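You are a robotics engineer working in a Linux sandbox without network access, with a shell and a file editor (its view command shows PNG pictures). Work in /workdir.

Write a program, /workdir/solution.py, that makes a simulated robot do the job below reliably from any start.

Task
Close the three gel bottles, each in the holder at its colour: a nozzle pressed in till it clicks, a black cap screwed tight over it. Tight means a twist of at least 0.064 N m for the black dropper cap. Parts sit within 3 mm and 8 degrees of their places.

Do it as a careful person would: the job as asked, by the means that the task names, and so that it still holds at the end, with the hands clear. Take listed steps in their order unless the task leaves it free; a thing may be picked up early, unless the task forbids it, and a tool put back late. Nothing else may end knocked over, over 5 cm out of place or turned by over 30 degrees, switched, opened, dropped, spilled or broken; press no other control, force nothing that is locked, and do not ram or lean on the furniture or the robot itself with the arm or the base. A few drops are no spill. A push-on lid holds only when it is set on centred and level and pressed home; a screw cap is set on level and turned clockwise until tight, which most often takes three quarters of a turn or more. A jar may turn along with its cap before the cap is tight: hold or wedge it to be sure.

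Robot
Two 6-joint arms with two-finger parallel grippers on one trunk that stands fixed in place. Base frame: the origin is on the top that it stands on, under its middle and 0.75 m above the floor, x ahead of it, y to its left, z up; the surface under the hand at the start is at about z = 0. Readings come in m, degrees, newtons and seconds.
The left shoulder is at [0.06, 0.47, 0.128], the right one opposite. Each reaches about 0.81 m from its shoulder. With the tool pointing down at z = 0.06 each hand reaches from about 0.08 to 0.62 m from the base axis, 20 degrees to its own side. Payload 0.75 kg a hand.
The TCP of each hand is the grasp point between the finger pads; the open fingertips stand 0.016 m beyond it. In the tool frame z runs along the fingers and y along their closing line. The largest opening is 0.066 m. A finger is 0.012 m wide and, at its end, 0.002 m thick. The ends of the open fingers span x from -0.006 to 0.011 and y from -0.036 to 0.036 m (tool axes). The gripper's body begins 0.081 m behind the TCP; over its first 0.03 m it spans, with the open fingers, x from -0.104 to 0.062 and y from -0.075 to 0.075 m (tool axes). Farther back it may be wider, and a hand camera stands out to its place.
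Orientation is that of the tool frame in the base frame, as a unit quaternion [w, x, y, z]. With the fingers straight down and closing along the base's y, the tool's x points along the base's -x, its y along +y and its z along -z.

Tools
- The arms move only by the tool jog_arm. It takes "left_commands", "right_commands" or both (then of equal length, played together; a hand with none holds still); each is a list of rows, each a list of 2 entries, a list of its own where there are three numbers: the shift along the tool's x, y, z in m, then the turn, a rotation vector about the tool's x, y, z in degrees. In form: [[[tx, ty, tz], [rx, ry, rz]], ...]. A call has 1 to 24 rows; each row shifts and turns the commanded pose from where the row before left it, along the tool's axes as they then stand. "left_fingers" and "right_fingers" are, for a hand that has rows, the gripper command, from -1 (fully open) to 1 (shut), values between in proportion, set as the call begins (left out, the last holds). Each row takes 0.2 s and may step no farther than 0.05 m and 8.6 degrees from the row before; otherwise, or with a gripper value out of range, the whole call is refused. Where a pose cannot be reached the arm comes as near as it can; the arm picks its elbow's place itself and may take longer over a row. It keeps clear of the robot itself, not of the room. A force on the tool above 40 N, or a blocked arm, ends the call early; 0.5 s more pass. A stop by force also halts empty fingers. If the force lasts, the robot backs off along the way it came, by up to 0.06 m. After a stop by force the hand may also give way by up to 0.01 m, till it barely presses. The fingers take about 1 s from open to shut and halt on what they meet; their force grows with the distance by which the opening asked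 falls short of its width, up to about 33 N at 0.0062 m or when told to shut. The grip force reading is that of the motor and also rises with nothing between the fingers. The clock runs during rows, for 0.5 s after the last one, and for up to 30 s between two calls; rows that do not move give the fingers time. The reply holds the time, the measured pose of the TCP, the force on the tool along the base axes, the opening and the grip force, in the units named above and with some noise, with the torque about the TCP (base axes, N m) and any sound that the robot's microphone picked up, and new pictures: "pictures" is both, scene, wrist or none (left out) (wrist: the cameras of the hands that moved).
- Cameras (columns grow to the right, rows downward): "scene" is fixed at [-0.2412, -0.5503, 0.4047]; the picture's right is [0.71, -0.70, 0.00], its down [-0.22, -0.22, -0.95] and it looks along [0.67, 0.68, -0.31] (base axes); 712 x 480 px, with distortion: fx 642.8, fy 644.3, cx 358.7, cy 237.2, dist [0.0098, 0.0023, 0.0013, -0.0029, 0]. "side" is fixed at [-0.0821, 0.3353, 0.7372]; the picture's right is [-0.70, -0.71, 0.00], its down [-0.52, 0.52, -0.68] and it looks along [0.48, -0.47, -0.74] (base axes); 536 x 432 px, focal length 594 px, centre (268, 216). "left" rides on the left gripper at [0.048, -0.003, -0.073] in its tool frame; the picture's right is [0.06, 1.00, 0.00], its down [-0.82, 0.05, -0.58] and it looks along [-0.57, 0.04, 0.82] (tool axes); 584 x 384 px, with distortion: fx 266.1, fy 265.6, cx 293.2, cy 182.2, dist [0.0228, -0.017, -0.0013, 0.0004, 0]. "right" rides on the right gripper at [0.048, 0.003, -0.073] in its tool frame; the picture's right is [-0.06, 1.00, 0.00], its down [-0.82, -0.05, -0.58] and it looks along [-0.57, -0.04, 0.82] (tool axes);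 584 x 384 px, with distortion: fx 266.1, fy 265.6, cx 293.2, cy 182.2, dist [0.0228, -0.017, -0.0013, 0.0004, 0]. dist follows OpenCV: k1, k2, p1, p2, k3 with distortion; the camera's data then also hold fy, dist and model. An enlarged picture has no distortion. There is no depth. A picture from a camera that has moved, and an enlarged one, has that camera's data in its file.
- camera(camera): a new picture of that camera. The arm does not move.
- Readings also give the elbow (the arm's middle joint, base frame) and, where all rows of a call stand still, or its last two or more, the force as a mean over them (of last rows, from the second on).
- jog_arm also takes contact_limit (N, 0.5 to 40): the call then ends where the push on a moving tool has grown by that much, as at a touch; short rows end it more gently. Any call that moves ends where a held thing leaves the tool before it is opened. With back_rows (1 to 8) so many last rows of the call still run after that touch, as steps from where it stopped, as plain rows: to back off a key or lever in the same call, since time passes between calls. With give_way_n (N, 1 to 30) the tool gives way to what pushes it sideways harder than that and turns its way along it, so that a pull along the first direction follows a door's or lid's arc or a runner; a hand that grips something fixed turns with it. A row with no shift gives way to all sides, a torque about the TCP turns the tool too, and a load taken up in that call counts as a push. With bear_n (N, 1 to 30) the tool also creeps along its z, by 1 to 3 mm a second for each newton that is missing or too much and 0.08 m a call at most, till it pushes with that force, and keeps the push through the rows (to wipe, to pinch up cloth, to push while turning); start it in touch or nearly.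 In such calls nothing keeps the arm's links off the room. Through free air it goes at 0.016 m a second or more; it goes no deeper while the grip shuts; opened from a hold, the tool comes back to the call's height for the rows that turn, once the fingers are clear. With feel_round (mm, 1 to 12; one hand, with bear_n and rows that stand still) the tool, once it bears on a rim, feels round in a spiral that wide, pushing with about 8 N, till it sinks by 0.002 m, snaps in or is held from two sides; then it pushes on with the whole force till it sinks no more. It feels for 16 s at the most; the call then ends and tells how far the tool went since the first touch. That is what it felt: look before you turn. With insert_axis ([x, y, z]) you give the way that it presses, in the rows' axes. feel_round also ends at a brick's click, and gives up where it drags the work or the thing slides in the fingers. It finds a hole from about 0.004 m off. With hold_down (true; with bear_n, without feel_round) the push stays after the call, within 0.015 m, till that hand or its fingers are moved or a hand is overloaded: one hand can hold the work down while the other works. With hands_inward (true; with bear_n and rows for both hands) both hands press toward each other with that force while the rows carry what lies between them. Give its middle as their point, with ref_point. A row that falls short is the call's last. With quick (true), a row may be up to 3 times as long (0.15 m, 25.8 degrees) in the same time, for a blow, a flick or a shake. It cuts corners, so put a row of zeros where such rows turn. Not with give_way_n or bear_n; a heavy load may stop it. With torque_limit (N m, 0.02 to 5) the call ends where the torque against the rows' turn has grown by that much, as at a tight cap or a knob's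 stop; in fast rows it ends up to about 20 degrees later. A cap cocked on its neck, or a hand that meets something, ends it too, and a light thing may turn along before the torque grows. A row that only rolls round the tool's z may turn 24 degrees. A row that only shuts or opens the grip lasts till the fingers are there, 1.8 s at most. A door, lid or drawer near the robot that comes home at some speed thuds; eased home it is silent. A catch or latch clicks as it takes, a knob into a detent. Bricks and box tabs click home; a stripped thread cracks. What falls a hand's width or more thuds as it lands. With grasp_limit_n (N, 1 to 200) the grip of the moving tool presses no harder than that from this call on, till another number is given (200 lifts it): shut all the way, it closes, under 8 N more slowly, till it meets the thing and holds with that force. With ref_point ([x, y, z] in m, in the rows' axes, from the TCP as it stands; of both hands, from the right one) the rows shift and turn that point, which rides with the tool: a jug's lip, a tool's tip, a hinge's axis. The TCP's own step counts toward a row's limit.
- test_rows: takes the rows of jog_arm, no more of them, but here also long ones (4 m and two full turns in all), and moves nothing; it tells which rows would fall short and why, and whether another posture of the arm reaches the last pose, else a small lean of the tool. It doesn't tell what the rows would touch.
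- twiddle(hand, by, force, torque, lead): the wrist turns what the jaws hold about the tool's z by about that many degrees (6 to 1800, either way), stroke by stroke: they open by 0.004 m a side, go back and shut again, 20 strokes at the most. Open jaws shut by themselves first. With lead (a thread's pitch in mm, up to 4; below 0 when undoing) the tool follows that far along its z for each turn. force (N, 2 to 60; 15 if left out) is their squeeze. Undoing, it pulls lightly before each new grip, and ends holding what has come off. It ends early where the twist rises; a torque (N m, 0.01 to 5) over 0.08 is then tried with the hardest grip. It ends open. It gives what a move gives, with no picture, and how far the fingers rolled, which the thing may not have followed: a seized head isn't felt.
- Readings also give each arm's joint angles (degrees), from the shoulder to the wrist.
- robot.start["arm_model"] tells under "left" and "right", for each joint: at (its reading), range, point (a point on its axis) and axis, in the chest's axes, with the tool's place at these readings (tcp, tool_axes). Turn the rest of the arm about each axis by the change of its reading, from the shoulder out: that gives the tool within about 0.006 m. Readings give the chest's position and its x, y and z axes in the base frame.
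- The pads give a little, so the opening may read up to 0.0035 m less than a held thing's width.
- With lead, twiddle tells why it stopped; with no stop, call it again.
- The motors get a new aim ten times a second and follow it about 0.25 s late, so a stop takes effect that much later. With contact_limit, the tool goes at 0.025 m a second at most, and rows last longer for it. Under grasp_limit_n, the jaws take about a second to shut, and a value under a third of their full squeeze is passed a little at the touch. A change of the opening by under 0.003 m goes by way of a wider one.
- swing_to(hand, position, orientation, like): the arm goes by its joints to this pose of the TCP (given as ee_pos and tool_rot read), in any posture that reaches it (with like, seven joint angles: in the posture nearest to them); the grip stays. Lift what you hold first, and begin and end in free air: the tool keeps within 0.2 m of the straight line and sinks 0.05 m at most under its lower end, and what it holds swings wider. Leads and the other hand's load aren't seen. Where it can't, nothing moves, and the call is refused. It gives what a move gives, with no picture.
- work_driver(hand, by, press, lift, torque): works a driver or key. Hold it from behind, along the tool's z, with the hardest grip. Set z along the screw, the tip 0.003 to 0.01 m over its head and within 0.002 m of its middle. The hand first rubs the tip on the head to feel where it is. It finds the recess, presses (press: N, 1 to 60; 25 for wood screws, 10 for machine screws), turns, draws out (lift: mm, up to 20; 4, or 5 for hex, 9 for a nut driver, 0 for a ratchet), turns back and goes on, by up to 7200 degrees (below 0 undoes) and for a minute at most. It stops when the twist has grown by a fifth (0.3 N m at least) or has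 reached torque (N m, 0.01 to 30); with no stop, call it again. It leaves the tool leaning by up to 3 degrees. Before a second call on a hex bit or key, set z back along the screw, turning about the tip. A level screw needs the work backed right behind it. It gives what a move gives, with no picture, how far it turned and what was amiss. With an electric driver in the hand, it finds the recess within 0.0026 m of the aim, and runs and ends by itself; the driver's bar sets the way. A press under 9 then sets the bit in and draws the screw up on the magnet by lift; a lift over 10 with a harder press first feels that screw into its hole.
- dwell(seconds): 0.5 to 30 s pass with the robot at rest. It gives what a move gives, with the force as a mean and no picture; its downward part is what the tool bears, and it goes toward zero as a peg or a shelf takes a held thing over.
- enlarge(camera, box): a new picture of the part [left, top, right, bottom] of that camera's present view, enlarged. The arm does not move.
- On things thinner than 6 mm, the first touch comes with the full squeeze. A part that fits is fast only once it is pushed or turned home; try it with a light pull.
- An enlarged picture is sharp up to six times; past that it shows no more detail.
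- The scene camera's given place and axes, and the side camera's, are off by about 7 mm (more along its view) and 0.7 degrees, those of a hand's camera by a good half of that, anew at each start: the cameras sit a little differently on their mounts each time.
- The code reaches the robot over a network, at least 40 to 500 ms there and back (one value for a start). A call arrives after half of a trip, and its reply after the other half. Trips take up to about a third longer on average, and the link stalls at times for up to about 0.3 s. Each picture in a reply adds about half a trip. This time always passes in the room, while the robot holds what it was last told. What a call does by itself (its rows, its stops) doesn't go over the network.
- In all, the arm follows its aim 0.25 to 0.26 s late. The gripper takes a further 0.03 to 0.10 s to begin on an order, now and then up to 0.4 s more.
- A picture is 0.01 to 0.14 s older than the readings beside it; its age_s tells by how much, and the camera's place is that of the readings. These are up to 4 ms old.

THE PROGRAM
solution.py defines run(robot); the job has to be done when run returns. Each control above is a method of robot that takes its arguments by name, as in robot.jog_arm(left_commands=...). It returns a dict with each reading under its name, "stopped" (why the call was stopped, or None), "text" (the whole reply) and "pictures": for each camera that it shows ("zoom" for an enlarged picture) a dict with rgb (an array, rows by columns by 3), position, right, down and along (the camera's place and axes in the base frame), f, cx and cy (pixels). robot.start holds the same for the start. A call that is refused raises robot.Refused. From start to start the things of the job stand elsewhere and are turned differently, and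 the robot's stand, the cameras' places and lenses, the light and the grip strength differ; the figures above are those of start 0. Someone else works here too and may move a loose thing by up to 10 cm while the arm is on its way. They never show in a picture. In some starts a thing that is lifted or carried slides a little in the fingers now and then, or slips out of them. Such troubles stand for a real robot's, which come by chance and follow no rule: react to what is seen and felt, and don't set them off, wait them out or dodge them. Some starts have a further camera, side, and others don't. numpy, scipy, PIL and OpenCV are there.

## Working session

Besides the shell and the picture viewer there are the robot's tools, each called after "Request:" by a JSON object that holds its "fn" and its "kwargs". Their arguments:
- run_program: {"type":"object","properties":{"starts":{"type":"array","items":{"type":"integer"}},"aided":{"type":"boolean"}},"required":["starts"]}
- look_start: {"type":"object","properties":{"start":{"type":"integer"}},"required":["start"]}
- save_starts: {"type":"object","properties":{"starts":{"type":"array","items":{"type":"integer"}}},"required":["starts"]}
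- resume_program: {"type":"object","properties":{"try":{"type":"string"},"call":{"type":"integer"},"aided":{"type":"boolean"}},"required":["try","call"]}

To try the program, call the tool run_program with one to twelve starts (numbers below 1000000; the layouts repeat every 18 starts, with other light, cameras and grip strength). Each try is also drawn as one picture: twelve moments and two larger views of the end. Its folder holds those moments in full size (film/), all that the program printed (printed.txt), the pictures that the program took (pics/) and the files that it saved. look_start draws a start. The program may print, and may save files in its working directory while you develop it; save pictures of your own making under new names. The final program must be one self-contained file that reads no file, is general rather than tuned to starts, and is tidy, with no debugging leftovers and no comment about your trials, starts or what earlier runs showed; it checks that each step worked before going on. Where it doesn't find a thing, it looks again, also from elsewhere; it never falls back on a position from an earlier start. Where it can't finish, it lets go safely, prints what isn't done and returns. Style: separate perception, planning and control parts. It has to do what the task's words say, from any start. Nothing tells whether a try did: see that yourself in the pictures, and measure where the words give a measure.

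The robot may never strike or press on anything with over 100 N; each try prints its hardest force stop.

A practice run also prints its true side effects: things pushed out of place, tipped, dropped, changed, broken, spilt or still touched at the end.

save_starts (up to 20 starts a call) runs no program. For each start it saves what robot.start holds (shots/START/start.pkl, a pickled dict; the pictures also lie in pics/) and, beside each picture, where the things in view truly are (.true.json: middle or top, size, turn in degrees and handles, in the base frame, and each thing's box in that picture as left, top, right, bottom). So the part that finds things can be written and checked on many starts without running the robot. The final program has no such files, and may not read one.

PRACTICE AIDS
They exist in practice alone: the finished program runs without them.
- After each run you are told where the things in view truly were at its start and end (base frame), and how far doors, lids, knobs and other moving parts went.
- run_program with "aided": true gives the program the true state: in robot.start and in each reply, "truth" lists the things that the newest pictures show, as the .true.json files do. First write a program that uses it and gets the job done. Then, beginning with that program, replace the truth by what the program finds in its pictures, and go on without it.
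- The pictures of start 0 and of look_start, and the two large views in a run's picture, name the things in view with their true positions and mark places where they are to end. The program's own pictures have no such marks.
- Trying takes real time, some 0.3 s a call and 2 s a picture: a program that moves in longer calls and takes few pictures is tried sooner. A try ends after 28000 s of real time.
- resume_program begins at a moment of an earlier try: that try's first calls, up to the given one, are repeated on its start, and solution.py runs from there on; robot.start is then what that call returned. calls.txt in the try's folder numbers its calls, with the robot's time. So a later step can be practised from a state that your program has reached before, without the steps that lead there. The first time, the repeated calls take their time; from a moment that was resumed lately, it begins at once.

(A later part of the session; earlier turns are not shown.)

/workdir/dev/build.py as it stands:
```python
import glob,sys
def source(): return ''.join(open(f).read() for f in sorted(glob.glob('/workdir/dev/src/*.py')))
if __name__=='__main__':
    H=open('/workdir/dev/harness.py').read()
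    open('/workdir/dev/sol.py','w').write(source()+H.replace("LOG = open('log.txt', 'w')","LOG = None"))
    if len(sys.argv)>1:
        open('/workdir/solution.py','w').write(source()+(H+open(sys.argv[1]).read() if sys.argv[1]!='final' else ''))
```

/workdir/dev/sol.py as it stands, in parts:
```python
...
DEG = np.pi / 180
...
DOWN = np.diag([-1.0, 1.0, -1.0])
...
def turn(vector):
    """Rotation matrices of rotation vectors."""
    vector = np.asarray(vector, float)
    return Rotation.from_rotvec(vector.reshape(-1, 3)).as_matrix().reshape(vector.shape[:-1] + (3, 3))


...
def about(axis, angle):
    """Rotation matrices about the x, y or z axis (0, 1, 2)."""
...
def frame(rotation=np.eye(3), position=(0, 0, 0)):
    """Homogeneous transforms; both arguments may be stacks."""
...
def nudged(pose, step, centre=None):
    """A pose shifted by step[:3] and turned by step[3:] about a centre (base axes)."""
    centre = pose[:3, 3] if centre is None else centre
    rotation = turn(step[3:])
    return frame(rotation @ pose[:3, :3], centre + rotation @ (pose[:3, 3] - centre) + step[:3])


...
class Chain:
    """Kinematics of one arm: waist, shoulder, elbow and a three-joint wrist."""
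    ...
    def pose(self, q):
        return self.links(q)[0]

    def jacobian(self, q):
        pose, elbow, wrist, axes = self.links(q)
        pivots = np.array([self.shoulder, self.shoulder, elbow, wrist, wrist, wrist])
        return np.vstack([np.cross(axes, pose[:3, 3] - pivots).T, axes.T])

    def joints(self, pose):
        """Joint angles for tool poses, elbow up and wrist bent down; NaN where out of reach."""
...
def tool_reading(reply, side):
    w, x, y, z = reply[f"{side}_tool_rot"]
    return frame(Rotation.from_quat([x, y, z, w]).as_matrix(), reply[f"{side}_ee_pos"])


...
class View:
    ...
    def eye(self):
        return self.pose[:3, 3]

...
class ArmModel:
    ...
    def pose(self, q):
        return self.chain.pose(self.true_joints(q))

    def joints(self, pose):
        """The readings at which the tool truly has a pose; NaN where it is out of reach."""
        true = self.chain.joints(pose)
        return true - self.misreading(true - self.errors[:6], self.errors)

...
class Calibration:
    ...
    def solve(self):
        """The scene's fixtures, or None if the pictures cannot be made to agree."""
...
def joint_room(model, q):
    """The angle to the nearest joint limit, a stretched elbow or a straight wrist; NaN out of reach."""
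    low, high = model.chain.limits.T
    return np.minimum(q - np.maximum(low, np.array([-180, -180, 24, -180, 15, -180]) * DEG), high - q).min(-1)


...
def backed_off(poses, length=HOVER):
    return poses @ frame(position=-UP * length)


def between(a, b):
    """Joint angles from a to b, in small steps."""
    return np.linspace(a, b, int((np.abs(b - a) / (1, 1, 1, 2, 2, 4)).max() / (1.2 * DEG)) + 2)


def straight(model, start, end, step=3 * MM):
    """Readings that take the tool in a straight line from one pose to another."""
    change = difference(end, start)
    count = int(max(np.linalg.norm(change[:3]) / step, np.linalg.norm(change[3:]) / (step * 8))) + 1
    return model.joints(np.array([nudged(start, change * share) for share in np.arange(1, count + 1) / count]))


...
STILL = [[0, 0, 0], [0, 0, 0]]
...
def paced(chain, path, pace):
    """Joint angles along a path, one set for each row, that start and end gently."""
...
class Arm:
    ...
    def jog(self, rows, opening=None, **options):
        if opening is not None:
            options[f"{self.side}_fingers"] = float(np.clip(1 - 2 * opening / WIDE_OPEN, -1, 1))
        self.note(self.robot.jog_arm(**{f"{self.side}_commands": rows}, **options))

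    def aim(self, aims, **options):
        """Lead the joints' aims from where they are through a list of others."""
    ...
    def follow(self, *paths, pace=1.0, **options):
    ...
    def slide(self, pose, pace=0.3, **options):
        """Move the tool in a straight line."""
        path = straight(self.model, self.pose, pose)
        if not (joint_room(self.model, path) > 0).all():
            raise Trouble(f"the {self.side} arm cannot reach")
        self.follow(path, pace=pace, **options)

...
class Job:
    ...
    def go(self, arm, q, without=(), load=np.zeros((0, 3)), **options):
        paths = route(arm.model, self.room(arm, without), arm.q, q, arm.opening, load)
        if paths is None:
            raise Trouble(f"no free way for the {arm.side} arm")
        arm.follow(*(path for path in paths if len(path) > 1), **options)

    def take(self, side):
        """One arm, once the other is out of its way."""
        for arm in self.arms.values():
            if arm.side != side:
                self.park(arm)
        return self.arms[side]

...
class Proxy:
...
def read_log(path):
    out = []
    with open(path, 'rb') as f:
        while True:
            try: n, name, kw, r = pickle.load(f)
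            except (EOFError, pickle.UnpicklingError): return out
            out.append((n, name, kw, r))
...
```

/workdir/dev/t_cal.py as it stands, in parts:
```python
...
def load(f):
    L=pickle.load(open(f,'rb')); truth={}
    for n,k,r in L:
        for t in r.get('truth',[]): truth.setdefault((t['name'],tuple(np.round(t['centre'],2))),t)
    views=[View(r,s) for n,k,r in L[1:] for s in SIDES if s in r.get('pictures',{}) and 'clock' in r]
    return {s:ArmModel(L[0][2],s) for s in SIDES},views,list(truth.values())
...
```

```bash
cd /workdir; cat > dev/t.py <<'E'
from off import *
from scipy.optimize import least_squares
L=read_log('runs/008_start227/log.pkl')+read_log('runs/009_start227/log.pkl')[1:]; s='left'; c=Chain(L[0][3],s)
P=np.eye(4); D=[]
for n,name,kw,r in L[1:]:
    if s+'_commands' in kw:
        for t,w in kw[s+'_commands']: P=P@frame(turn(np.array(w)*DEG),t)
        D.append((n,P,c.joints(tool_reading(r,s)),len(kw[s+'_commands']),c.jacobian(c.joints(tool_reading(r,s))).T@np.r_[r[s+'_force'],r[s+'_wrist_torque']],r['clock']))
P0=tool_reading(L[0][3],s)
f=lambda x:np.array([c.joints(nudged(P0,x)@d[1])-d[2] for d in D])
x=least_squares(lambda x:f(x)[:45].ravel()/DEG,np.zeros(6),loss='soft_l1',f_scale=.5).x; print(x[:3]*1000,x[3:]/DEG)
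lag=f(x)/DEG; 
for i,d in enumerate(D):
    if 44<=d[0]<=82 or 128<=d[0]<=156: print(d[0],f'{d[5]:.1f}',f'{d[3]:2d}','daim',((d[2]-D[i-1][2])/DEG+lag[i]-lag[i-1]).round(2),'dq',((d[2]-D[i-1][2])/DEG).round(2),'lag',lag[i].round(2))
E
OMP_NUM_THREADS=1 python3 dev/t.py
```

```text
[ 0.35 -0.65  3.3 ] [-0.18 -0.5  -0.05]
44 114.7 20 daim [ -17.13  -19.32   38.86   15.11  -22.73 -117.16] dq [ -16.82  -18.51   38.45   14.69  -22.75 -116.31] lag [-0.31 -1.24  0.63  0.25 -0.4  -0.61]
45 115.5  1 daim [ 0. -0.  0.  0.  0.  0.] dq [-0.01 -0.02  0.02 -0.   -0.   -0.01] lag [-0.3  -1.22  0.61  0.25 -0.4  -0.6 ]
46 116.8  1 daim [-0.  0.  0. -0.  0.  0.] dq [-0.04 -0.37  0.34  0.01 -0.23 -0.61] lag [-0.26 -0.85  0.26  0.24 -0.17  0.01]
47 118.8  7 daim [ 0.91  5.71  4.89 -0.35 -9.71  0.72] dq [ 0.77  4.64  5.02 -0.18 -9.97  0.88] lag [-0.13  0.22  0.13  0.07  0.09 -0.15]
48 119.8  2 daim [-0.8   0.34 -1.1   0.34  0.77 -0.99] dq [-0.82  0.27 -0.47  0.29  0.72 -0.97] lag [-0.1   0.29 -0.5   0.12  0.15 -0.17]
49 120.8  2 daim [ 0.94  0.06  1.29 -0.47 -0.99  0.82] dq [ 0.72  0.11  0.57 -0.12 -0.64  0.29] lag [ 0.12  0.24  0.23 -0.23 -0.2   0.36]
50 121.8  2 daim [-0.69 -0.81 -1.19 -0.08  0.68  0.1 ] dq [-0.28 -0.06 -0.44 -0.24  0.34  0.49] lag [-0.29 -0.51 -0.53 -0.07  0.14 -0.02]
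51 122.8  2 daim [ 0.51  0.2   1.16  0.41 -0.69 -0.8 ] dq [ 0.2  -0.02  0.03  0.06 -0.16 -0.57] lag [ 0.02 -0.3   0.61  0.27 -0.39 -0.26]
52 123.6  1 daim [ 0.  0.  0. -0.  0.  0.] dq [ 0.03 -0.02  0.05 -0.   -0.03  0.03] lag [-0.   -0.28  0.56  0.27 -0.36 -0.29]
53 124.8  2 daim [-0.63  0.66  0.08  0.09  0.54 -0.58] dq [-0.42  0.15  0.41  0.16  0.01 -0.58] lag [-0.21  0.22  0.24  0.19  0.17 -0.29]
54 125.8  2 daim [ 0.71 -0.83 -1.28 -0.34  0.01  0.03] dq [ 0.18 -0.04 -0.74  0.02  0.26 -0.4 ] lag [ 0.31 -0.57 -0.3  -0.17 -0.08  0.15]
55 126.8  2 daim [ 0.07 -0.02  1.37 -0.09 -0.77  0.8 ] dq [ 0.34 -0.04  0.93 -0.12 -0.84  0.82] lag [ 0.04 -0.56  0.14 -0.13 -0.01  0.12]
56 127.8  2 daim [-0.73  0.12 -1.48  0.29  1.11 -0.84] dq [-0.34 -0.04 -0.69 -0.01  0.99 -0.26] lag [-0.36 -0.39 -0.64  0.17  0.12 -0.45]
57 128.6  1 daim [ 0.52  0.7   1.13  0.03 -0.91 -0.16] dq [ 0.03  0.14 -0.03  0.01 -0.37 -0.37] lag [ 0.13  0.16  0.52  0.19 -0.42 -0.24]
58 130.3  1 daim [ 0.  0.  0.  0. -0.  0.] dq [ 0.08  0.16  0.13 -0.   -0.29 -0.01] lag [ 0.06 -0.    0.39  0.19 -0.14 -0.23]
59 132.5  8 daim [-0.01 -5.48 -6.7  -0.   11.01 -0.  ] dq [ 0.1  -4.29 -5.57  0.16 10.43  0.01] lag [-0.05 -1.2  -0.74  0.03  0.45 -0.24]
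60 133.2  1 daim [0. 0. 0. 0. 0. 0.] dq [-0.    0.02 -0.07 -0.    0.05 -0.  ] lag [-0.05 -1.22 -0.66  0.03  0.4  -0.24]
61 136.3 11 daim [  1.45  25.21 -36.38  -0.92  10.89 -15.15] dq [  1.35  23.92 -36.46  -0.78  11.43 -15.16] lag [ 0.05  0.06 -0.59 -0.11 -0.14 -0.22]
62 137.1  1 daim [ 0. -0.  0.  0. -0. -0.] dq [ 0.    0.02 -0.04  0.    0.03  0.  ] lag [ 0.05  0.05 -0.55 -0.11 -0.16 -0.23]
63 139.0  6 daim [ 0.06  2.4   3.82  0.59 -5.26  0.81] dq [ 0.07  2.4   3.15  0.2  -5.25  0.51] lag [ 0.03  0.05  0.13  0.28 -0.17  0.08]
64 140.0  2 daim [-0.43 -0.81 -1.15  0.13  0.98 -0.53] dq [-0.23  0.08 -0.46  0.26  0.79 -0.23] lag [-0.16 -0.84 -0.56  0.15  0.02 -0.22]
65 140.8  1 daim [ 0.62 -0.13  1.23 -0.4  -0.84  0.55] dq [ 0.33 -0.07  0.64 -0.34 -0.82  0.52] lag [ 0.13 -0.89  0.03  0.09 -0.01 -0.19]
66 141.7  2 daim [-0.58 -0.04 -1.34  0.47  1.02 -0.81] dq [-0.39 -0.03 -0.71  0.38  0.73 -0.98] lag [-0.05 -0.9  -0.6   0.19  0.28 -0.01]
67 142.7  2 daim [ 0.74 -0.02  1.3  -0.44 -0.76  1.02] dq [ 0.53  0.05  0.39 -0.23 -0.37  0.66] lag [ 0.17 -0.98  0.3  -0.03 -0.11  0.34]
68 143.5  1 daim [ 0. -0.  0.  0.  0.  0.] dq [ 0.01 -0.02  0.05 -0.   -0.03  0.01] lag [ 0.16 -0.96  0.25 -0.03 -0.08  0.34]
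69 144.7  2 daim [-0.72 -0.27  0.16 -0.08 -0.16 -0.64] dq [-0.38 -0.03  0.05 -0.11  0.01 -0.35] lag [-0.19 -1.2   0.37  0.01 -0.25  0.05]
70 145.7  2 daim [ 0.58 -0.23  0.1   0.28 -0.16  0.56] dq [ 0.38  0.01 -0.04 -0.    0.03  0.38] lag [ 0.01 -1.45  0.51  0.29 -0.44  0.23]
71 146.6  2 daim [-0.73 -0.25  0.16  0.04 -0.2  -0.67] dq [-0.52 -0.2   0.79  0.19 -0.77 -0.16] lag [-0.19 -1.5  -0.12  0.14  0.12 -0.29]
72 147.6  2 daim [ 0.73 -0.04 -1.61 -0.44  1.09 -0.08] dq [ 0.58 -0.01 -1.21 -0.37  1.22  0.09] lag [-0.03 -1.53 -0.51  0.08 -0.   -0.46]
73 148.6  2 daim [-0.78 -0.03  1.52  0.49 -1.16 -0.19] dq [-0.57 -0.15  0.65  0.42 -0.76 -0.42] lag [-0.24 -1.42  0.36  0.16 -0.41 -0.23]
74 150.0  4 daim [ 0.73  1.47  1.09 -0.49 -1.67  0.69] dq [ 0.39  0.02  1.12 -0.46 -1.72  0.44] lag [ 0.11  0.03  0.32  0.13 -0.35  0.03]
75 151.6  5 daim [-0.57  1.35  1.07  0.51 -1.7  -0.58] dq [-0.21  1.25  1.49  0.41 -2.26 -0.54] lag [-0.26  0.14 -0.09  0.23  0.21 -0.01]
76 152.6  2 daim [ 0.55  0.23 -1.19 -0.43  0.76  0.81] dq [ 0.15  0.62 -1.17 -0.12  1.31  0.67] lag [ 0.14 -0.26 -0.12 -0.08 -0.34  0.13]
77 153.6  2 daim [-0.53 -1.02  2.09 -0.04 -1.91 -0.7 ] dq [-0.07 -0.64  1.25  0.04 -1.6  -0.32] lag [-0.32 -0.64  0.71 -0.16 -0.65 -0.25]
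78 154.8  3 daim [ 0.16  1.27  0.05 -0.09 -0.1   0.47] dq [ 0.04 -0.05  0.14 -0.08 -0.31  0.15] lag [-0.2   0.67  0.63 -0.18 -0.44  0.07]
79 156.0  3 daim [-0.18  0.68  0.11 -0.02 -0.11 -0.52] dq [ 0.    0.02 -0.02  0.   -0.01 -0.09] lag [-0.38  1.32  0.75 -0.2  -0.54 -0.36]
80 156.7  1 daim [ 0. -0.  0.  0.  0.  0.] dq [ 0.02 -0.16  0.32 -0.07 -0.37 -0.11] lag [-0.4   1.49  0.43 -0.12 -0.17 -0.25]
81 157.9  1 daim [ 0.  0.  0.  0. -0.  0.] dq [-0.31  1.54  0.11 -0.18  0.09 -0.4 ] lag [-0.09 -0.05  0.33  0.05 -0.26  0.15]
82 160.1  8 daim [ 0.52 -3.78 -6.86  0.27  9.45 -0.02] dq [ 0.4  -2.16 -6.15  0.03  9.04  0.42] lag [ 0.03 -1.67 -0.38  0.29  0.15 -0.29]
128 224.4  1 daim [ 0.  0.  0.  0. -0.  0.] dq [ 0.04 -0.26  0.41  0.02 -0.66 -0.34] lag [-0.53 -0.99  0.17  0.14  0.07 -0.42]
129 226.6  8 daim [ 0.77  5.9   5.09 -1.04 -9.8  -0.79] dq [ 0.24  4.96  5.   -0.6  -9.83 -1.04] lag [ 0.   -0.05  0.26 -0.3   0.1  -0.17]
130 227.6  2 daim [ 0.07  0.24  0.02 -0.16  0.55  0.67] dq [ 0.44  0.18  0.22 -0.55 -0.05  0.72] lag [-0.37  0.01  0.06  0.09  0.7  -0.22]
131 228.6  2 daim [-0.83  0.08 -1.17  0.66  0.08 -0.88] dq [-0.79  0.12 -0.52  0.59  0.42 -0.73] lag [-0.4  -0.03 -0.59  0.16  0.37 -0.37]
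132 229.5  2 daim [ 0.88 -0.82  1.28 -0.47 -0.86  0.68] dq [ 0.42 -0.04  0.59 -0.29 -0.82  0.05] lag [ 0.06 -0.81  0.1  -0.02  0.33  0.27]
133 230.5  2 daim [ 0.    0.   -1.24  0.34  1.    0.22] dq [ 0.18  0.01 -0.88  0.1   1.33  0.54] lag [-0.12 -0.82 -0.26  0.21 -0.01 -0.05]
134 231.3  1 daim [ 0.  0.  0.  0. -0. -0.] dq [ 0.05 -0.05  0.03 -0.06 -0.08  0.08] lag [-0.17 -0.76 -0.29  0.27  0.07 -0.13]
135 232.6  3 daim [-0.67  0.81  1.51  0.04 -1.29 -1.76] dq [-0.53 -0.01  1.34  0.36 -1.48 -1.33] lag [-0.3   0.05 -0.12 -0.06  0.26 -0.56]
136 233.6  2 daim [ 0.79  0.05 -1.74 -0.58  1.22 -0.01] dq [ 0.32  0.09 -1.27 -0.23  1.03 -0.33] lag [ 0.16  0.02 -0.59 -0.41  0.46 -0.25]
137 234.6  2 daim [-0.   -0.81  1.46 -0.1  -0.83  0.74] dq [ 0.1  -0.04  0.65 -0.14 -0.31  0.17] lag [ 0.06 -0.75  0.22 -0.37 -0.06  0.32]
138 235.6  2 daim [-0.56  0.   -1.12  0.3  -0.    0.14] dq [-0.05 -0.03 -0.34  0.03 -0.15  0.55] lag [-0.45 -0.72 -0.57 -0.1   0.08 -0.09]
139 236.6  2 daim [-0.06  0.69  1.15 -0.01  0.66 -0.82] dq [-0.13  0.03  0.55 -0.11  0.33 -0.59] lag [-0.38 -0.06  0.03  0.01  0.41 -0.32]
140 238.0  1 daim [0. 0. 0. 0. 0. 0.] dq [ 0.01 -0.02  0.06  0.   -0.03  0.01] lag [-0.4  -0.04 -0.03  0.01  0.44 -0.34]
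141 240.2  8 daim [ 0.02 -5.15 -6.58  0.02 10.12 -0.03] dq [-0.39 -3.79 -6.07  0.07  9.96 -0.46] lag [ 0.01 -1.4  -0.54 -0.04  0.6   0.09]
142 240.9  1 daim [0. 0. 0. 0. 0. 0.] dq [-0.    0.   -0.07  0.    0.06 -0.  ] lag [ 0.01 -1.41 -0.47 -0.04  0.54  0.09]
143 244.2 12 daim [ 15.37  29.38 -44.41   0.07  15.78  51.83] dq [ 15.29  28.47 -44.91   0.02  16.43  51.67] lag [ 0.09 -0.5   0.03  0.02 -0.11  0.25]
144 245.0  1 daim [0. 0. 0. 0. 0. 0.] dq [ 0.01  0.02 -0.04  0.    0.02  0.  ] lag [ 0.08 -0.52  0.07  0.02 -0.12  0.24]
145 246.7  5 daim [-0.95  0.77  5.71  0.38 -6.16 -0.93] dq [-0.52  0.85  4.54  0.06 -5.49 -0.39] lag [-0.35 -0.61  1.24  0.34 -0.79 -0.29]
146 247.7  2 daim [ 0.5  -0.9   0.29  0.3  -0.18 -0.11] dq [ 0.06 -0.02  0.55  0.42 -0.54 -0.24] lag [ 0.08 -1.49  0.98  0.22 -0.43 -0.16]
147 248.7  2 daim [-0.49 -0.12 -1.21 -0.36  0.87  0.55] dq [-0.23 -0.   -0.27 -0.13  0.46  0.14] lag [-0.18 -1.61  0.04 -0.01 -0.02  0.25]
148 249.7  2 daim [ 0.67 -0.11  0.19  0.27 -0.62 -0.17] dq [ 0.56 -0.04 -0.09  0.06 -0.79 -0.03] lag [-0.07 -1.68  0.31  0.19  0.16  0.11]
149 250.7  2 daim [-0.83 -0.08  0.88 -0.3   1.21  0.18] dq [-0.61 -0.1   0.58 -0.09  1.11  0.33] lag [-0.28 -1.66  0.61 -0.01  0.25 -0.03]
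150 251.5  1 daim [ 0.  0.  0. -0.  0.  0.] dq [-0.02 -0.02  0.15  0.03  0.03 -0.02] lag [-0.26 -1.64  0.46 -0.04  0.23 -0.01]
151 252.8  3 daim [ 0.79  0.89 -1.75 -0.1  -0.91 -0.47] dq [ 0.74  0.03 -1.37 -0.33 -0.25 -0.13] lag [-0.21 -0.78  0.07  0.18 -0.44 -0.35]
152 254.0  3 daim [-0.88  0.11  1.52  0.51 -0.14  0.48] dq [-0.76  0.08  1.38  0.68 -0.6   0.04] lag [-0.33 -0.74  0.21  0.01  0.03  0.09]
153 255.2  3 daim [ 0.81  0.03 -1.78 -0.72  0.99  0.03] dq [ 0.66 -0.07 -1.46 -0.81  0.86  0.24] lag [-0.18 -0.64 -0.12  0.1   0.16 -0.12]
154 256.4  3 daim [-0.78  0.11  1.59  0.63 -0.91 -0.64] dq [-0.74  0.05  1.03  0.64 -0.79 -0.51] lag [-0.21 -0.58  0.44  0.09  0.04 -0.24]
155 257.4  2 daim [ 0.89  0.06 -1.36 -0.55  0.92  0.73] dq [ 0.7   0.05 -0.72 -0.54  0.87  0.45] lag [-0.02 -0.58 -0.2   0.09  0.09  0.04]
156 258.8  4 daim [-0.73  0.48  2.6   0.54 -2.78 -0.59] dq [-0.56  0.03  1.96  0.58 -2.43 -0.32] lag [-0.2  -0.12  0.45  0.05 -0.26 -0.22]
```

```bash
cd /workdir; cat > dev/x3.py <<'E'
def run(robot):
    robot = Proxy(robot); job = Job(robot); arm = job.take('left'); c = arm.model.chain
    q0 = c.joints(frame(DOWN, (.27, .06, .2))); job.go(arm, q0)
    arm.slide(frame(DOWN, (.27, .06, .15)))
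    A = [arm.q + arm.slack]; out = []
    def do(tag, deltas):
        aims = [A[0]] + [A[0] + d * DEG for d in deltas]; arm.aim(aims); A[0] = aims[-1]
        out.append((tag, A[0] / DEG, arm.q / DEG, np.array(arm.reply['left_joint angles'])[Chain.JOINTS], arm.reply['left_force'], arm.reply['left_wrist_torque'], arm.reply['left_ee_pos']))
    for j, step in enumerate((.08, .16, .12, .08, .1)):
        e = np.eye(6)[j] * step
        for sgn, n in ((1, 12), (-1, 22), (1, 10)):
            for k in range(n): do(f'step{j}', [sgn * e])
    for rows in (8, 3):
        for k in range(8): do(f'ramp{rows}', [(-1) ** k * np.array([1.5, 2.4, 2, 1.5, -2, 1.5]) * (i + 1) / rows for i in range(rows)])
    amp = np.array([.5, 1.2, .9, .4, .7, .5])
    for k in range(8):
        off = np.random.RandomState(k).randn(6) * .2
        do('dither', [off + amp * (1.5 - 1.2 * (i // 2) / 11) * (-1) ** (i // 2) for i in range(22)] + [off, off])
    for k in range(6):
        arm.jog([STILL], .066 if k % 2 else .04); out.append(('grip', A[0] / DEG, arm.q / DEG, arm.q / DEG, 0, 0, arm.reply['left_ee_pos']))
        do('ramp', [(-1) ** k * np.array([1.5, 2.4, 2, 1.5, -2, 1.5]) * (i + 1) / 6 for i in range(6)])
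    pickle.dump(out, open('id.pkl', 'wb'))
E
python3 dev/build.py dev/x3.py
```

```text
(no output)
```

Request:
{"fn": "run_program", "kwargs": {"starts": [227,233]}}

```text
start 227: the program ran to its end; ended at 271 s after 259 calls; force stops 0; side effects: none; picture: runs/010_start227/film.png
truly, at the start (base frame, m): bottle holder middle [0.23, 0.023, 0.022], turned -10.0 degrees; green gel bottle middle [0.408, 0.096, 0.047], turned 115.0 degrees; red gel bottle middle [0.186, 0.161, 0.047], turned -173.0 degrees; blue gel bottle middle [0.295, 0.203, 0.047], turned 135.0 degrees; dropper nozzle middle [0.387, 0.046, 0.028], turned -90.0 degrees; dropper nozzle middle [0.387, -0.002, 0.028], turned -90.0 degrees; dropper nozzle middle [0.433, -0.054, 0.025], turned 118.0 degrees; black dropper cap middle [0.113, -0.091, 0.022], turned 55.0 degrees; black dropper cap middle [0.279, -0.18, 0.031], turned 87.0 degrees; black dropper cap middle [0.347, -0.137, 0.031], turned -11.0 degrees; grey project board middle [0.307, -0.002, 0.011], turned -90.0 degrees; leaflet middle [0.584, 0.027, 0.133], turned -90.0 degrees
truly, at the end (base frame, m): bottle holder middle [0.23, 0.023, 0.022], turned -10.0 degrees; green gel bottle middle [0.408, 0.096, 0.047], turned 115.0 degrees; red gel bottle middle [0.186, 0.161, 0.047], turned -173.0 degrees; blue gel bottle middle [0.295, 0.203, 0.047], turned 135.0 degrees; dropper nozzle middle [0.387, 0.046, 0.028], turned -90.0 degrees; dropper nozzle middle [0.387, -0.002, 0.028], turned -90.0 degrees; dropper nozzle middle [0.433, -0.054, 0.025], turned 118.0 degrees; black dropper cap middle [0.113, -0.091, 0.022], turned 55.0 degrees; black dropper cap middle [0.279, -0.18, 0.031], turned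 87.0 degrees; black dropper cap middle [0.347, -0.137, 0.031], turned -11.0 degrees; grey project board middle [0.307, -0.002, 0.011], turned -90.0 degrees; leaflet middle [0.584, 0.027, 0.133], turned -90.0 degrees; blue painting t-shirt middle [0.322, -0.677, 0.044]

start 233: the program ran to its end; ended at 317 s after 259 calls; force stops 0; side effects: none; picture: runs/010_start233/film.png
truly, at the start (base frame, m): bottle holder middle [0.26, 0.014, 0.022], turned -91.0 degrees; green gel bottle middle [0.415, 0.175, 0.047], turned 147.0 degrees; red gel bottle middle [0.197, 0.143, 0.047], turned -90.0 degrees; blue gel bottle middle [0.323, 0.217, 0.047], turned -91.0 degrees; dropper nozzle middle [0.435, 0.105, 0.025], turned 91.0 degrees; dropper nozzle middle [0.437, 0.04, 0.025], turned -166.0 degrees; dropper nozzle middle [0.335, -0.042, 0.025], turned -175.0 degrees; black dropper cap middle [0.107, -0.094, 0.022], turned -45.0 degrees; black dropper cap middle [0.305, -0.192, 0.031], turned -91.0 degrees; black dropper cap middle [0.336, -0.121, 0.031], turned -158.0 degrees; grey project board middle [0.309, 0.013, 0.011], turned -91.0 degrees; leaflet middle [0.565, -0.046, 0.133], turned -91.0 degrees
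truly, at the end (base frame, m): bottle holder middle [0.26, 0.014, 0.022], turned -91.0 degrees; green gel bottle middle [0.415, 0.175, 0.047], turned 147.0 degrees; red gel bottle middle [0.197, 0.143, 0.047], turned -90.0 degrees; blue gel bottle middle [0.323, 0.217, 0.047], turned -91.0 degrees; dropper nozzle middle [0.435, 0.105, 0.025], turned 91.0 degrees; dropper nozzle middle [0.437, 0.04, 0.025], turned -166.0 degrees; dropper nozzle middle [0.335, -0.042, 0.025], turned -175.0 degrees; black dropper cap middle [0.107, -0.094, 0.022], turned -45.0 degrees; black dropper cap middle [0.305, -0.192, 0.031], turned -91.0 degrees; black dropper cap middle [0.336, -0.121, 0.031], turned -158.0 degrees; grey project board middle [0.309, 0.013, 0.011], turned -91.0 degrees; leaflet middle [0.565, -0.046, 0.133], turned -91.0 degrees; blue painting t-shirt middle [0.322, -0.677, 0.044]
```

```bash
cd /workdir; cat > dev/t.py <<'E'
from off import *
for d in sorted(glob.glob('runs/010*')):
    O=pickle.load(open(d+'/id.pkl','rb')); print(d)
    base=None
    for j in range(5):
        R=[o for o in O if o[0]==f'step{j}']; a=np.array([o[1][j] for o in R]); q=np.array([o[2][j] for o in R])
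        print(j,'dq ',' '.join(f'{x*100:3.0f}' for x in np.r_[0,np.diff(q)])); print(j,'lag',' '.join(f'{x*100:3.0f}' for x in a-q))
    for o in O:
        if not o[0].startswith('step'): print(o[0],o[1]-o[2])
E
OMP_NUM_THREADS=1 python3 dev/t.py
```

```text
runs/010_start227
0 dq    0   2   1   8  20  14  -1  17   9   1  14   0   1   0   0  -9  -7  -4 -15  -5  -5 -13  -5  -3  -4 -18  -1 -20  -5 -16 -11  -2  -1   0  -1   1  -1   1   0   8   1  17  11   1
0 lag -11  -4   3   3  -9 -16  -7 -16 -17 -10 -16  -8 -17 -25 -33 -33 -34 -38 -31 -34 -37 -32 -35 -40 -44 -34 -41 -29 -32 -24 -21 -28 -35 -43 -34 -27 -17 -10  -2  -2   6  -4  -7   0
1 dq    0  -2  24  -2  13   9  13  44   1  31   6  38   2  -1   7  -0  -7  -0  -0   2  -7 -12  -7 -27 -39  -2   6 -28 -12 -34  -9 -11 -26 -13  -2  -3  -5   1   1  -1   1  -2   3   1
1 lag   7  24  16  35  37  45  48  20  35  20  30   9  -9 -24 -47 -62 -71 -87 -103 -121 -130 -134 -143 -132 -109 -122 -144 -133 -137 -119 -125 -130 -120 -123 -105 -86 -65 -50 -35 -18  -3  15  28  43
2 dq    0   0  12  -3  17  -1   7  17  30  -1  -7   4  31   3   3   0  -4 -41 -34  -0  -6   4  10  -6 -13 -26 -21   7  -7  -6 -20 -24  -6   1  11 -13   9   7  -1   0   2   4  39   4
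2 lag  -2  10  10  24  19  32  37  32  13  27  46  53  11  -4 -19 -31 -39 -10  13   1  -5 -21 -43 -49 -48 -34 -26 -44 -49 -55 -47 -35 -41 -55 -54 -29 -26 -21  -7   4  15  22  -4   3
3 dq    0   0   5  -0  -0  47   0   0   0   0  31  10  -0  -5   0  -0 -36  10   0  -5   0  -0 -52   0   0   0   0 -41  -0   0   0  10   0 -57   0  -0   0   0   0  31  -0   0   0   0
3 lag  11  19  22  30  38  -0   8  16  24  32   8   6  -2  -4 -12 -20   8 -11 -19 -21 -29 -37   7  -1  -9 -17 -26   8  -0  -8 -16 -34 -42   6  14  22  30  38  46  23  31  39  47  55
4 dq    0  -1  -1  12  44   1   0   0   0  12  52   2  -0   0   0 -42  -9   2   1  -1   3   1 -36   1   1 -15   0   4 -51  -4   1   0  -7   8 -32  -2  -3  -2  15  -6  -2  66 -12   1
4 lag  36  47  58  55  21  30  40  50  60  57  15  24  14   4  -6  26  25  13   2  -7 -20 -31  -5 -16 -27 -22 -32 -46  -5 -11 -21 -31 -34 -52  -9   2  16  27  23  39  51  -5  16  25
ramp8 [-0.16  0.33 -0.02  0.24  0.25 -0.57]
ramp8 [-0.44 -1.45 -0.26 -0.05  0.16 -0.63]
ramp8 [-0.1   0.27  0.21  0.3   0.22 -0.41]
ramp8 [-0.34 -1.44 -0.35 -0.21  0.27 -0.5 ]
ramp8 [-0.13  0.27  0.21  0.19  0.17 -0.31]
ramp8 [-0.45 -1.33 -0.43 -0.06  0.46 -0.52]
ramp8 [-0.01  0.08  0.7   0.1  -0.18 -0.18]
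ramp8 [-0.15 -1.53 -0.1  -0.04  0.07 -0.23]
ramp3 [ 0.04  0.24  0.22  0.2   0.19 -0.25]
ramp3 [-0.37 -1.55 -0.3  -0.15  0.24 -0.42]
ramp3 [-0.14 -0.04  0.87  0.3  -0.12 -0.46]
ramp3 [-0.45 -1.09 -0.64 -0.    0.32 -0.53]
ramp3 [-0.19 -0.03  0.62  0.35  0.02 -0.4 ]
ramp3 [-0.53 -1.56 -0.2  -0.01  0.36 -0.6 ]
ramp3 [-0.11  0.22  0.48  0.25 -0.15 -0.18]
ramp3 [-0.25 -1.59 -0.04 -0.05  0.08 -0.66]
dither [-0.12 -0.61  0.08  0.03  0.34 -0.23]
dither [-0.1  -0.38 -0.22 -0.07  0.15 -0.21]
dither [-0.07  0.04 -0.86  0.08  0.64 -0.01]
dither [-0.23 -0.32 -0.38  0.02  0.22 -0.64]
dither [ 0.01 -0.62 -0.23  0.01  0.49 -0.02]
dither [-0.15 -1.04  0.18  0.12  0.12 -0.09]
dither [-0.26 -0.37 -0.33  0.24 -0.18 -0.46]
dither [-0.38 -0.72 -0.29  0.31  0.14 -0.68]
grip [-0.35 -0.69 -0.27  0.16  0.15 -0.63]
ramp [-0.11  0.28  0.18  0.32  0.36 -0.01]
grip [-0.13 -0.07  0.15  0.14  0.03 -0.46]
ramp [-0.35 -1.27 -0.56  0.06  0.44 -0.61]
grip [-0.28 -1.08 -0.51  0.11  0.36 -0.56]
ramp [-0.12  0.39 -0.02  0.26  0.3  -0.13]
grip [-0.21  0.24 -0.16  0.31  0.5  -0.1 ]
ramp [-0.29 -1.02 -0.68 -0.04  0.26 -0.54]
grip [-0.3  -0.88 -0.7   0.16  0.25 -0.58]
ramp [-0.16  0.59 -0.14  0.21  0.32 -0.04]
grip [-0.16  0.18 -0.08  0.09  0.12 -0.36]
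ramp [-0.45 -1.   -0.94  0.    0.66 -0.59]
runs/010_start233
0 dq    0   1  -1   6   6   3  -4   9   3   7   7  31  -1   1   1  -3   1 -11 -16  -1  -6 -13   2 -19 -12  -7  -7 -19  -3  -4 -10  -1 -20  -6  -3   0  -0   3  11  12   8   3   1   8
0 lag -17 -10  -1   1   4   9  21  20  25  26  28   4  -3 -12 -20 -25 -34 -31 -24 -31 -33 -28 -38 -27 -24 -24 -25 -14 -19 -23 -21 -29 -17 -19  -9  -1   8  12   9   5   5  10  17  17
1 dq    0  -7  15   3  29  10  28  10   3  -1  48  10  -1  -5  -0   1  -8   0   0   2   1  -7  -7  -1   2 -74  -4 -13   8 -35 -13 -35   1  -8   4  -1  -4  -8  -2  -2   1   4   4   8
1 lag -13  10  11  24  11  17   5  11  24  41  10  16   0 -11 -26 -43 -51 -67 -84 -101 -118 -128 -137 -151 -169 -112 -124 -127 -151 -132 -135 -116 -132 -140 -128 -111 -91 -67 -49 -31 -15  -4   8  16
2 dq    0  -1   6  13   0   7  12  10   1   7   3  22   6 -11   9  -3  -0  -4  -1  -6 -17   5 -39 -10   2 -28  -4 -37  -7  -4   5  -7  -1 -15  -6  12  -1  -7  14  23  -7  16  -0   4
2 lag   9  23  29  27  39  44  43  45  56  61  70  60  42  41  20  11  -1  -8 -19 -25 -20 -37 -10 -12 -25  -9 -17   8   3  -5 -22 -27 -37 -34 -17 -17  -4  15  14   3  22  17  29  37
3 dq    0   0  -0   0   0   0   0  57   0   0  10   0   0  -0   0  -0   0 -11  -0  -0   0 -36 -10   0  -0   0  -0 -31 -10   5 -21  -5   0 -21   5  -0   0   0   0  15 -10  10  36   0
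3 lag   6  14  22  30  38  46  54   5  13  21  19  27  19  11   3  -5 -13 -11 -19 -27 -35  -6  -4 -12 -20 -28 -36 -13 -11 -24 -11 -14 -22  -9  -6   2  10  18  26  18  36  34   6  14
4 dq    0   1 -12   0  11   5  63  -4   1   0  -1   6   4   0   7  -2  -8   1   1   9 -15 -25  -9 -16 -28   1 -35  -0   0   0 -47   0  -3   0   3   3  -3  -3  -3  -4  -4  -1  -1  58
4 lag -13  -4  19  29  28  33 -20  -6   3  13  23  28  14   4 -13 -21 -23 -34 -44 -63 -57 -43 -43 -38 -20 -31  -6 -16 -26 -36   1  -9 -16 -26 -19 -12   1  14  27  40  55  65  76  28
ramp8 [0.04 0.48 0.01 0.3  0.22 0.27]
ramp8 [-0.17 -1.38 -0.68 -0.32  0.51 -0.12]
ramp8 [ 0.24  0.17  0.49  0.2  -0.02  0.48]
ramp8 [-0.18 -1.38 -0.39 -0.32  0.22 -0.14]
ramp8 [0.04 0.13 0.46 0.35 0.01 0.25]
ramp8 [-0.24 -1.59 -0.3  -0.16  0.28 -0.1 ]
ramp8 [ 0.2   0.07  0.76  0.25 -0.27  0.43]
ramp8 [-0.09 -1.65 -0.11 -0.26  0.1   0.06]
ramp3 [ 0.18 -0.13  0.89  0.24 -0.21  0.18]
ramp3 [-0.17 -1.48 -0.46 -0.16  0.33 -0.04]
ramp3 [ 0.16  0.16  0.51  0.36 -0.08  0.6 ]
ramp3 [ 0.03 -1.11 -0.65 -0.2   0.25  0.29]
ramp3 [-0.05 -0.19  0.89  0.28 -0.25 -0.06]
ramp3 [-0.32 -1.38 -0.48 -0.17  0.25 -0.29]
ramp3 [-0.07  0.37  0.18  0.39 -0.04  0.14]
ramp3 [-0.29 -1.58 -0.29  0.04  0.37 -0.18]
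dither [-0.03 -1.04  0.5   0.03 -0.16  0.16]
dither [-0.08 -0.43 -0.34  0.13 -0.1   0.09]
dither [-0.3  -0.68 -0.64  0.03  0.48 -0.16]
dither [-0.33 -0.72  0.21 -0.14  0.34 -0.07]
dither [-0.06 -0.59  0.11 -0.05  0.22 -0.12]
dither [-0.28 -0.61 -0.35  0.11 -0.02 -0.14]
dither [ 0.01 -0.31 -0.22 -0.03  0.42  0.28]
dither [-0.39 -1.25 -0.05 -0.    0.02 -0.11]
grip [-0.36 -1.25  0.05 -0.   -0.08 -0.08]
ramp [ 0.08 -0.12  0.66  0.2  -0.    0.16]
grip [-0.04 -0.11  0.6   0.25 -0.06  0.03]
ramp [-0.28 -1.5  -0.56 -0.05  0.63  0.13]
grip [-0.21 -1.47 -0.4   0.11  0.39  0.05]
ramp [0.34 0.17 0.33 0.21 0.03 0.31]
grip [0.31 0.14 0.12 0.1  0.22 0.3 ]
ramp [-0.17 -1.15 -0.81 -0.31  0.52  0.04]
grip [-0.17 -0.96 -0.94  0.    0.63  0.  ]
ramp [ 0.16  0.44 -0.01  0.26  0.26  0.12]
grip [ 0.19  0.16 -0.22 -0.12  0.19  0.11]
ramp [-0.14 -1.22 -0.55 -0.25  0.23  0.19]
```

```bash
cd /workdir; cat > dev/t.py <<'E'
from off import *
for d in sorted(glob.glob('runs/010*')):
    O=pickle.load(open(d+'/id.pkl','rb')); print(d); L=read_log(d+'/log.pkl'); c=Chain(L[0][3],'left')
    print(c.hand, c.jacobian(O[0][2]*DEG)[:3]*DEG*1000, O[0][2])
    R=[o for o in O if o[0].startswith('ramp')]
    for o in R[0::2]+R[1::2]: print(o[0],(np.array(o[6])-c.pose(o[1]*DEG)[:3,3])*1000,o[3],o[2]-o[3],o[4])
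    R=[o for o in O if o[0]=='step2']
    for j in (1,2,4): print(' '.join(f'{x*10:2.0f}' for x in np.diff([o[3][j] for o in R])))
E
OMP_NUM_THREADS=1 python3 dev/t.py
```

```text
runs/010_start227
0.19982314681107397 [[-7.12  0.16 -1.93 -3.07 -1.61 -0.  ]
 [-3.71 -0.31  3.69 -1.6   3.09  0.  ]
 [ 0.   -8.03 -5.18 -0.    0.02  0.  ]] [62.44 21.03 76.4  -0.   82.83 62.44]
ramp8 [-0.04 -0.92  2.46] [63.9 23.5 78.6  1.3 80.6 64.3] [ 0.01 -0.09  0.2  -0.01 -0.16  0.06] [1.4, -1.6, 2.4]
ramp8 [ 0.96 -1.52  3.16] [63.9 23.6 78.4  1.3 80.5 64.2] [-0.04 -0.13  0.16 -0.07 -0.03  0.  ] [-0.1, 1.3, 2.9]
ramp8 [ 0.36 -1.62  3.16] [63.9 23.5 78.6  1.3 80.5 64.1] [-0.01 -0.03 -0.04  0.03  0.02 -0.  ] [-0.9, -0.2, 1.9]
ramp8 [ 1.36 -2.22  4.16] [63.8 23.7 78.   1.5 80.9 63.9] [-0.03 -0.04  0.07 -0.07 -0.03  0.07] [0.6, 0.6, 2.1]
ramp3 [ 1.66 -1.12  2.96] [63.7 23.6 78.4  1.4 80.6 64. ] [ 0.02 -0.1   0.15 -0.08 -0.1   0.04] [0.5, -1.0, 3.7]
ramp3 [ 1.46 -3.22  3.96] [63.9 23.8 77.9  1.3 80.8 64.2] [-0.   -0.02  0.   -0.07  0.01  0.05] [1.4, -1.2, 3.1]
ramp3 [ 0.96 -2.72  2.76] [63.9 23.9 78.1  1.2 80.7 64.2] [ 0.05 -0.13  0.06 -0.02 -0.03 -0.01] [-0.4, -0.4, 1.7]
ramp3 [ 0.76 -1.52  4.16] [63.9 23.6 78.2  1.3 80.9 64. ] [-0.04 -0.08  0.09 -0.03 -0.06 -0.03] [0.5, -1.0, 4.2]
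ramp [ 1.1  -1.86  3.11] [65.2 23.6 78.6  1.5 79.7 63.1] [-0.01 -0.02  0.01 -0.12  0.04 -0.01] [0.0, -1.5, 3.4]
ramp [ 0.4  -0.96  3.01] [65.2 23.5 78.7  1.5 79.8 63.1] [ 0.   -0.03  0.11 -0.06  0.01  0.1 ] [0.4, -0.4, 4.0]
ramp [-0.2  -0.76  4.01] [65.2 23.3 78.9  1.6 79.8 63. ] [ 0.04 -0.03  0.03 -0.11 -0.02  0.11] [0.1, -1.1, 3.8]
ramp8 [ -3.48  -1.42 -12.97] [62.7 22.9 76.9  0.2 82.6 62.9] [ 0.   -0.11  0.14 -0.12 -0.07  0.02] [0.9, -0.9, -5.2]
ramp8 [ -3.18  -1.32 -13.27] [62.6 22.8 77.1  0.4 82.4 62.6] [-0.   -0.02  0.02 -0.17  0.02  0.19] [0.0, -0.6, -4.3]
ramp8 [ -3.38  -1.72 -12.87] [62.7 22.7 77.2  0.1 82.2 62.7] [ 0.01 -0.03  0.   -0.02  0.03  0.11] [1.1, -2.2, -4.1]
ramp8 [ -1.18  -0.72 -12.77] [62.4 22.9 76.8  0.1 82.7 62.4] [ 0.01 -0.03  0.07 -0.04 -0.08  0.12] [1.1, -2.4, -3.6]
ramp3 [ -3.18  -1.42 -13.97] [62.7 22.9 77.1  0.2 82.5 62.7] [-0.08 -0.01 -0.03 -0.03 -0.05  0.01] [0.6, -1.0, -4.6]
ramp3 [ -3.88  -0.42 -11.97] [62.7 22.5 77.4  0.1 82.3 62.8] [ 0.01 -0.07  0.01 -0.07  0.07  0.02] [0.6, -2.2, -3.6]
ramp3 [ -3.48  -2.52 -13.57] [62.8 22.9 76.9  0.1 82.3 62.8] [-0.02  0.    0.08 -0.07  0.03  0.09] [1.6, -2.2, -3.7]
ramp3 [ -1.78  -1.32 -12.97] [62.5 23.  76.7  0.1 82.7 63. ] [ 0.01 -0.07  0.12 -0.03 -0.09 -0.05] [0.4, -2.2, -4.1]
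ramp [ -2.65  -0.53 -13.08] [63.9 22.8 77.3  0.2 81.7 62.2] [ 0.03 -0.07  0.05 -0.06 -0.04 -0.01] [0.0, -0.5, -4.2]
ramp [ -3.05   0.57 -11.68] [63.9 22.5 77.5  0.2 81.9 62.1] [-0.03 -0.02 -0.03  0.05 -0.06  0.02] [0.9, -1.1, -5.0]
ramp [ -3.95  -0.13 -12.88] [64.  22.6 77.6  0.3 81.6 62.1] [ 0.03 -0.14  0.13 -0.1  -0.15  0.07] [0.8, -0.2, -4.3]
 0  0  1  0  0  0  0  0  0  0  0  0  0  0  0  1  0  0  0  0  0  0  0  0  0  0  0  0  0  0  0  0  0  0  0  0  0  0  0  0  0  0  0
 0  2  0  1  0  1  0  3  0  0  0  4  0  0  0 -1 -4 -3  0  0  0  0  0 -1 -2 -2  0  0 -1 -2 -3  0  0  0  0  0  0  1  0  0  0  5  0
 0 -1  0  0  1  1  0 -1  0  0  0  0  0  0  0  0  3  3 -2  0 -3  0  0  0  1 -2  0 -1  0  1  0  0 -2  0  0  0  0 -2  3  0  0 -1  0
runs/010_start233
0.199725962262444 [[-7.12  0.18 -1.9  -3.07 -1.6  -0.  ]
 [-3.69 -0.34  3.68 -1.59  3.1  -0.  ]
 [ 0.   -8.02 -5.18 -0.01  0.01 -0.  ]] [62.66 20.83 76.34 -0.11 83.04 63.01]
ramp8 [ 1.62 -0.18  3.83] [63.8 23.1 78.8  1.4 80.5 64.3] [ 0.07 -0.04  0.04 -0.12 -0.    0.13] [0.4, -2.2, 2.7]
ramp8 [ 3.32 -0.88  3.83] [63.6 23.4 78.3  1.5 80.8 64.1] [ 0.07 -0.03  0.05 -0.12 -0.07  0.12] [0.3, -1.8, 3.9]
ramp8 [ 2.32 -1.28  3.33] [63.9 23.4 78.4  1.3 80.7 64.4] [-0.03  0.01 -0.02 -0.07  0.01  0.05] [0.0, -1.9, 2.6]
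ramp8 [ 3.32 -1.18  4.33] [63.7 23.4 78.2  1.4 80.9 64.1] [ 0.01  0.07 -0.12 -0.07  0.09  0.18] [1.5, -1.5, 3.2]
ramp3 [ 3.52 -1.98  3.43] [63.7 23.7 77.9  1.4 81.  64.5] [ 0.03 -0.03  0.05 -0.07 -0.07  0.02] [-0.1, -0.1, 2.2]
ramp3 [ 3.22 -0.78  3.83] [63.7 23.4 78.3  1.3 80.8 64.1] [ 0.05 -0.02  0.03 -0.08 -0.01 -0.  ] [0.9, -1.2, 4.0]
ramp3 [ 1.92 -2.58  2.93] [64.  23.8 77.9  1.3 81.1 64.7] [-0.04 -0.07  0.05 -0.01 -0.14  0.06] [1.7, -1.7, 3.8]
ramp3 [ 1.02 -0.28  3.83] [64.  23.2 78.7  1.3 80.8 64.4] [-0.02 -0.03 -0.03 -0.11 -0.04  0.17] [-0.1, -0.6, 3.1]
ramp [ 2.47 -2.16  2.27] [65.1 23.7 78.3  1.6 80.1 63.8] [ 0.06  0.09 -0.1  -0.05  0.04  0.03] [0.5, -1.2, 2.7]
ramp [ 3.87 -0.06  2.97] [64.9 23.5 78.5  1.6 80.1 63.6] [-0.01 -0.    0.03 -0.05  0.    0.08] [1.5, -0.7, 3.3]
ramp [2.37 0.04 3.37] [65.1 23.2 78.9  1.5 79.8 63.8] [-0.02  0.03 -0.03 -0.    0.07  0.07] [1.3, -2.0, 2.9]
ramp8 [ -2.59  -0.3  -14.57] [62.6 22.6 77.4  0.5 82.3 63.2] [-0.02 -0.07  0.12 -0.1  -0.09  0.12] [-0.7, -0.6, -5.5]
ramp8 [ -2.59  -0.6  -13.07] [62.6 22.5 77.3  0.4 82.4 63.3] [-0.01  0.03 -0.07 -0.    0.1   0.04] [-0.2, -0.5, -3.6]
ramp8 [ -2.19  -1.1  -14.27] [62.7 22.8 77.1  0.2 82.5 63.3] [-0.05 -0.07  0.04  0.04 -0.07 -0.  ] [0.7, -0.8, -4.7]
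ramp8 [ -1.39  -0.9  -13.77] [62.5 22.8 76.9  0.4 82.6 63. ] [ 0.   -0.01  0.06 -0.06  0.01  0.14] [0.3, -1.1, -5.4]
ramp3 [ -1.99  -0.4  -14.17] [62.6 22.6 77.3  0.3 82.3 63.1] [-0.02  0.02 -0.   -0.06  0.09  0.14] [1.9, -3.1, -2.7]
ramp3 [ -1.19   1.3  -12.17] [62.4 22.3 77.5  0.3 82.4 62.9] [-0.02 -0.05 -0.01 -0.02  0.06  0.01] [-0.2, -1.3, -4.5]
ramp3 [ -3.19  -0.6  -13.47] [62.8 22.6 77.2  0.2 82.6 63.4] [-0.07 -0.08  0.12  0.05 -0.14  0.09] [1.0, -2.2, -3.6]
ramp3 [ -1.79  -1.3  -14.17] [62.7 22.7 77.1  0.1 82.4 63.4] [ 0.    0.03  0.03 -0.06 -0.05 -0.02] [0.3, -1.0, -4.7]
ramp [ -2.15  -1.04 -14.99] [64.  22.9 77.3  0.3 81.7 62.3] [ 0.01 -0.13  0.12  0.   -0.2   0.06] [0.2, -1.5, -5.6]
ramp [ -2.85   0.26 -13.39] [64.  22.3 77.8  0.5 81.5 62.5] [-0.09  0.11 -0.13  0.06  0.11 -0.06] [-0.4, -1.1, -5.2]
ramp [ -2.35   0.36 -12.59] [63.9 22.5 77.4  0.5 82.  62.2] [-0.03 -0.02  0.01  0.01 -0.1   0.1 ] [0.6, -4.0, -2.1]
 0  0  0  0  1  0  0  1  1  0  0  0  0  2  0  0  0  0  0  0  0  0  0  0  0  0  0  0  0  0  0  0  0  0  0  0  0  0  0  0  0  0  0
 0  1  1  0  1  2  0  1  0  0  2  1 -1  0  0  0  0  0 -1 -1 -1 -2 -2  0 -3  0 -4  0  0  0  0 -1 -1 -1  1  0  0  2  1  0  1  0  0
 1  0  0  0  0 -1  0  3  1  0 -1  0  0  1 -2  0  0  0  0  0  0  1  0  0  0  0  2 -1  0  0 -4  0  1  0 -2  0  0  0  0  0  5 -1 -1
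```

```bash
cd /workdir; cat > dev/x4.py <<'E'
def run(robot):
    robot = Proxy(robot); job = Job(robot); arm = job.take('left'); c = arm.model.chain; out = []
    rs = np.random.RandomState(int(os.getcwd()[-3:])); H = np.array([.15, .7, .35, .2, .2, .2]) * DEG; arm.PLAY = H
    for trial in range(16):
        while True:
            P = frame(about(2, rs.uniform(-2, 2)) @ DOWN, (rs.uniform(.15, .38), rs.uniform(-.08, .3), rs.uniform(.125, .14)))
            if joint_room(arm.model, c.joints(backed_off(P))) > 5 * DEG and np.hypot(*P[:2, 3]) > .19: break
        arm.follow(between(arm.q, c.joints(backed_off(P))))
        A = [arm.q + arm.slack]
        def do(tag, aims):
            arm.aim([A[0]] + list(aims)); A[0] = aims[-1]
            out.append((trial, tag, A[0], arm.q, arm.pose[:3, 3] - P[:3, 3], c.joints(P), arm.reply['left_force']))
        def ramp(a, b, n): return list(np.linspace(a, b, n + 1)[1:])
        # up by a little then down, with the feed-forward
        qs = paced(c, np.vstack([arm.q, straight(arm.model, arm.pose, P)]), .3); sl = arm.slack; q = arm.q; aims = []
        for s in qs: sl = np.clip(sl + 25 * (s - q), -H, H); q = s; aims.append(s + sl)
        do('slide', aims)
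        v = trial % 4; sgn = np.where(sl < 0, -1, 1); W = np.array([0, 0, 0, 1, 1, 0]); back, n = ((.9, 3), (.9, 6), (1.4, 4), (.9, 2))[v]
        for k in range(4):
            e = P[:3, 3] - arm.pose[:3, 3]; d = np.zeros(6); d[[1, 3, 4]] = np.linalg.solve(c.jacobian(arm.q)[:3, [1, 3, 4]], e)
            goal = A[0] + d * W * (1 if k < 2 else .6)
            if k == 0: goal[3] += (sgn * H - sl)[3]
            do(f'w{v}_{k}', ramp(A[0], goal - sgn * W * back * DEG, 2) + [goal - sgn * W * back * DEG] + ramp(goal - sgn * W * back * DEG, goal, n))
        centre = (trial // 4) % 2; goal = A[0] - centre * sgn * H * np.array([0, 0, 1, 1, 1, 0]) + np.eye(6)[1] * .6 * DEG
        do(f'down{centre}', ramp(A[0], goal, 3))
        arm.slack = sl; arm.slide(backed_off(arm.pose))
    pickle.dump(out, open('id.pkl', 'wb'))
E
python3 dev/build.py dev/x4.py
```

```text
(no output)
```

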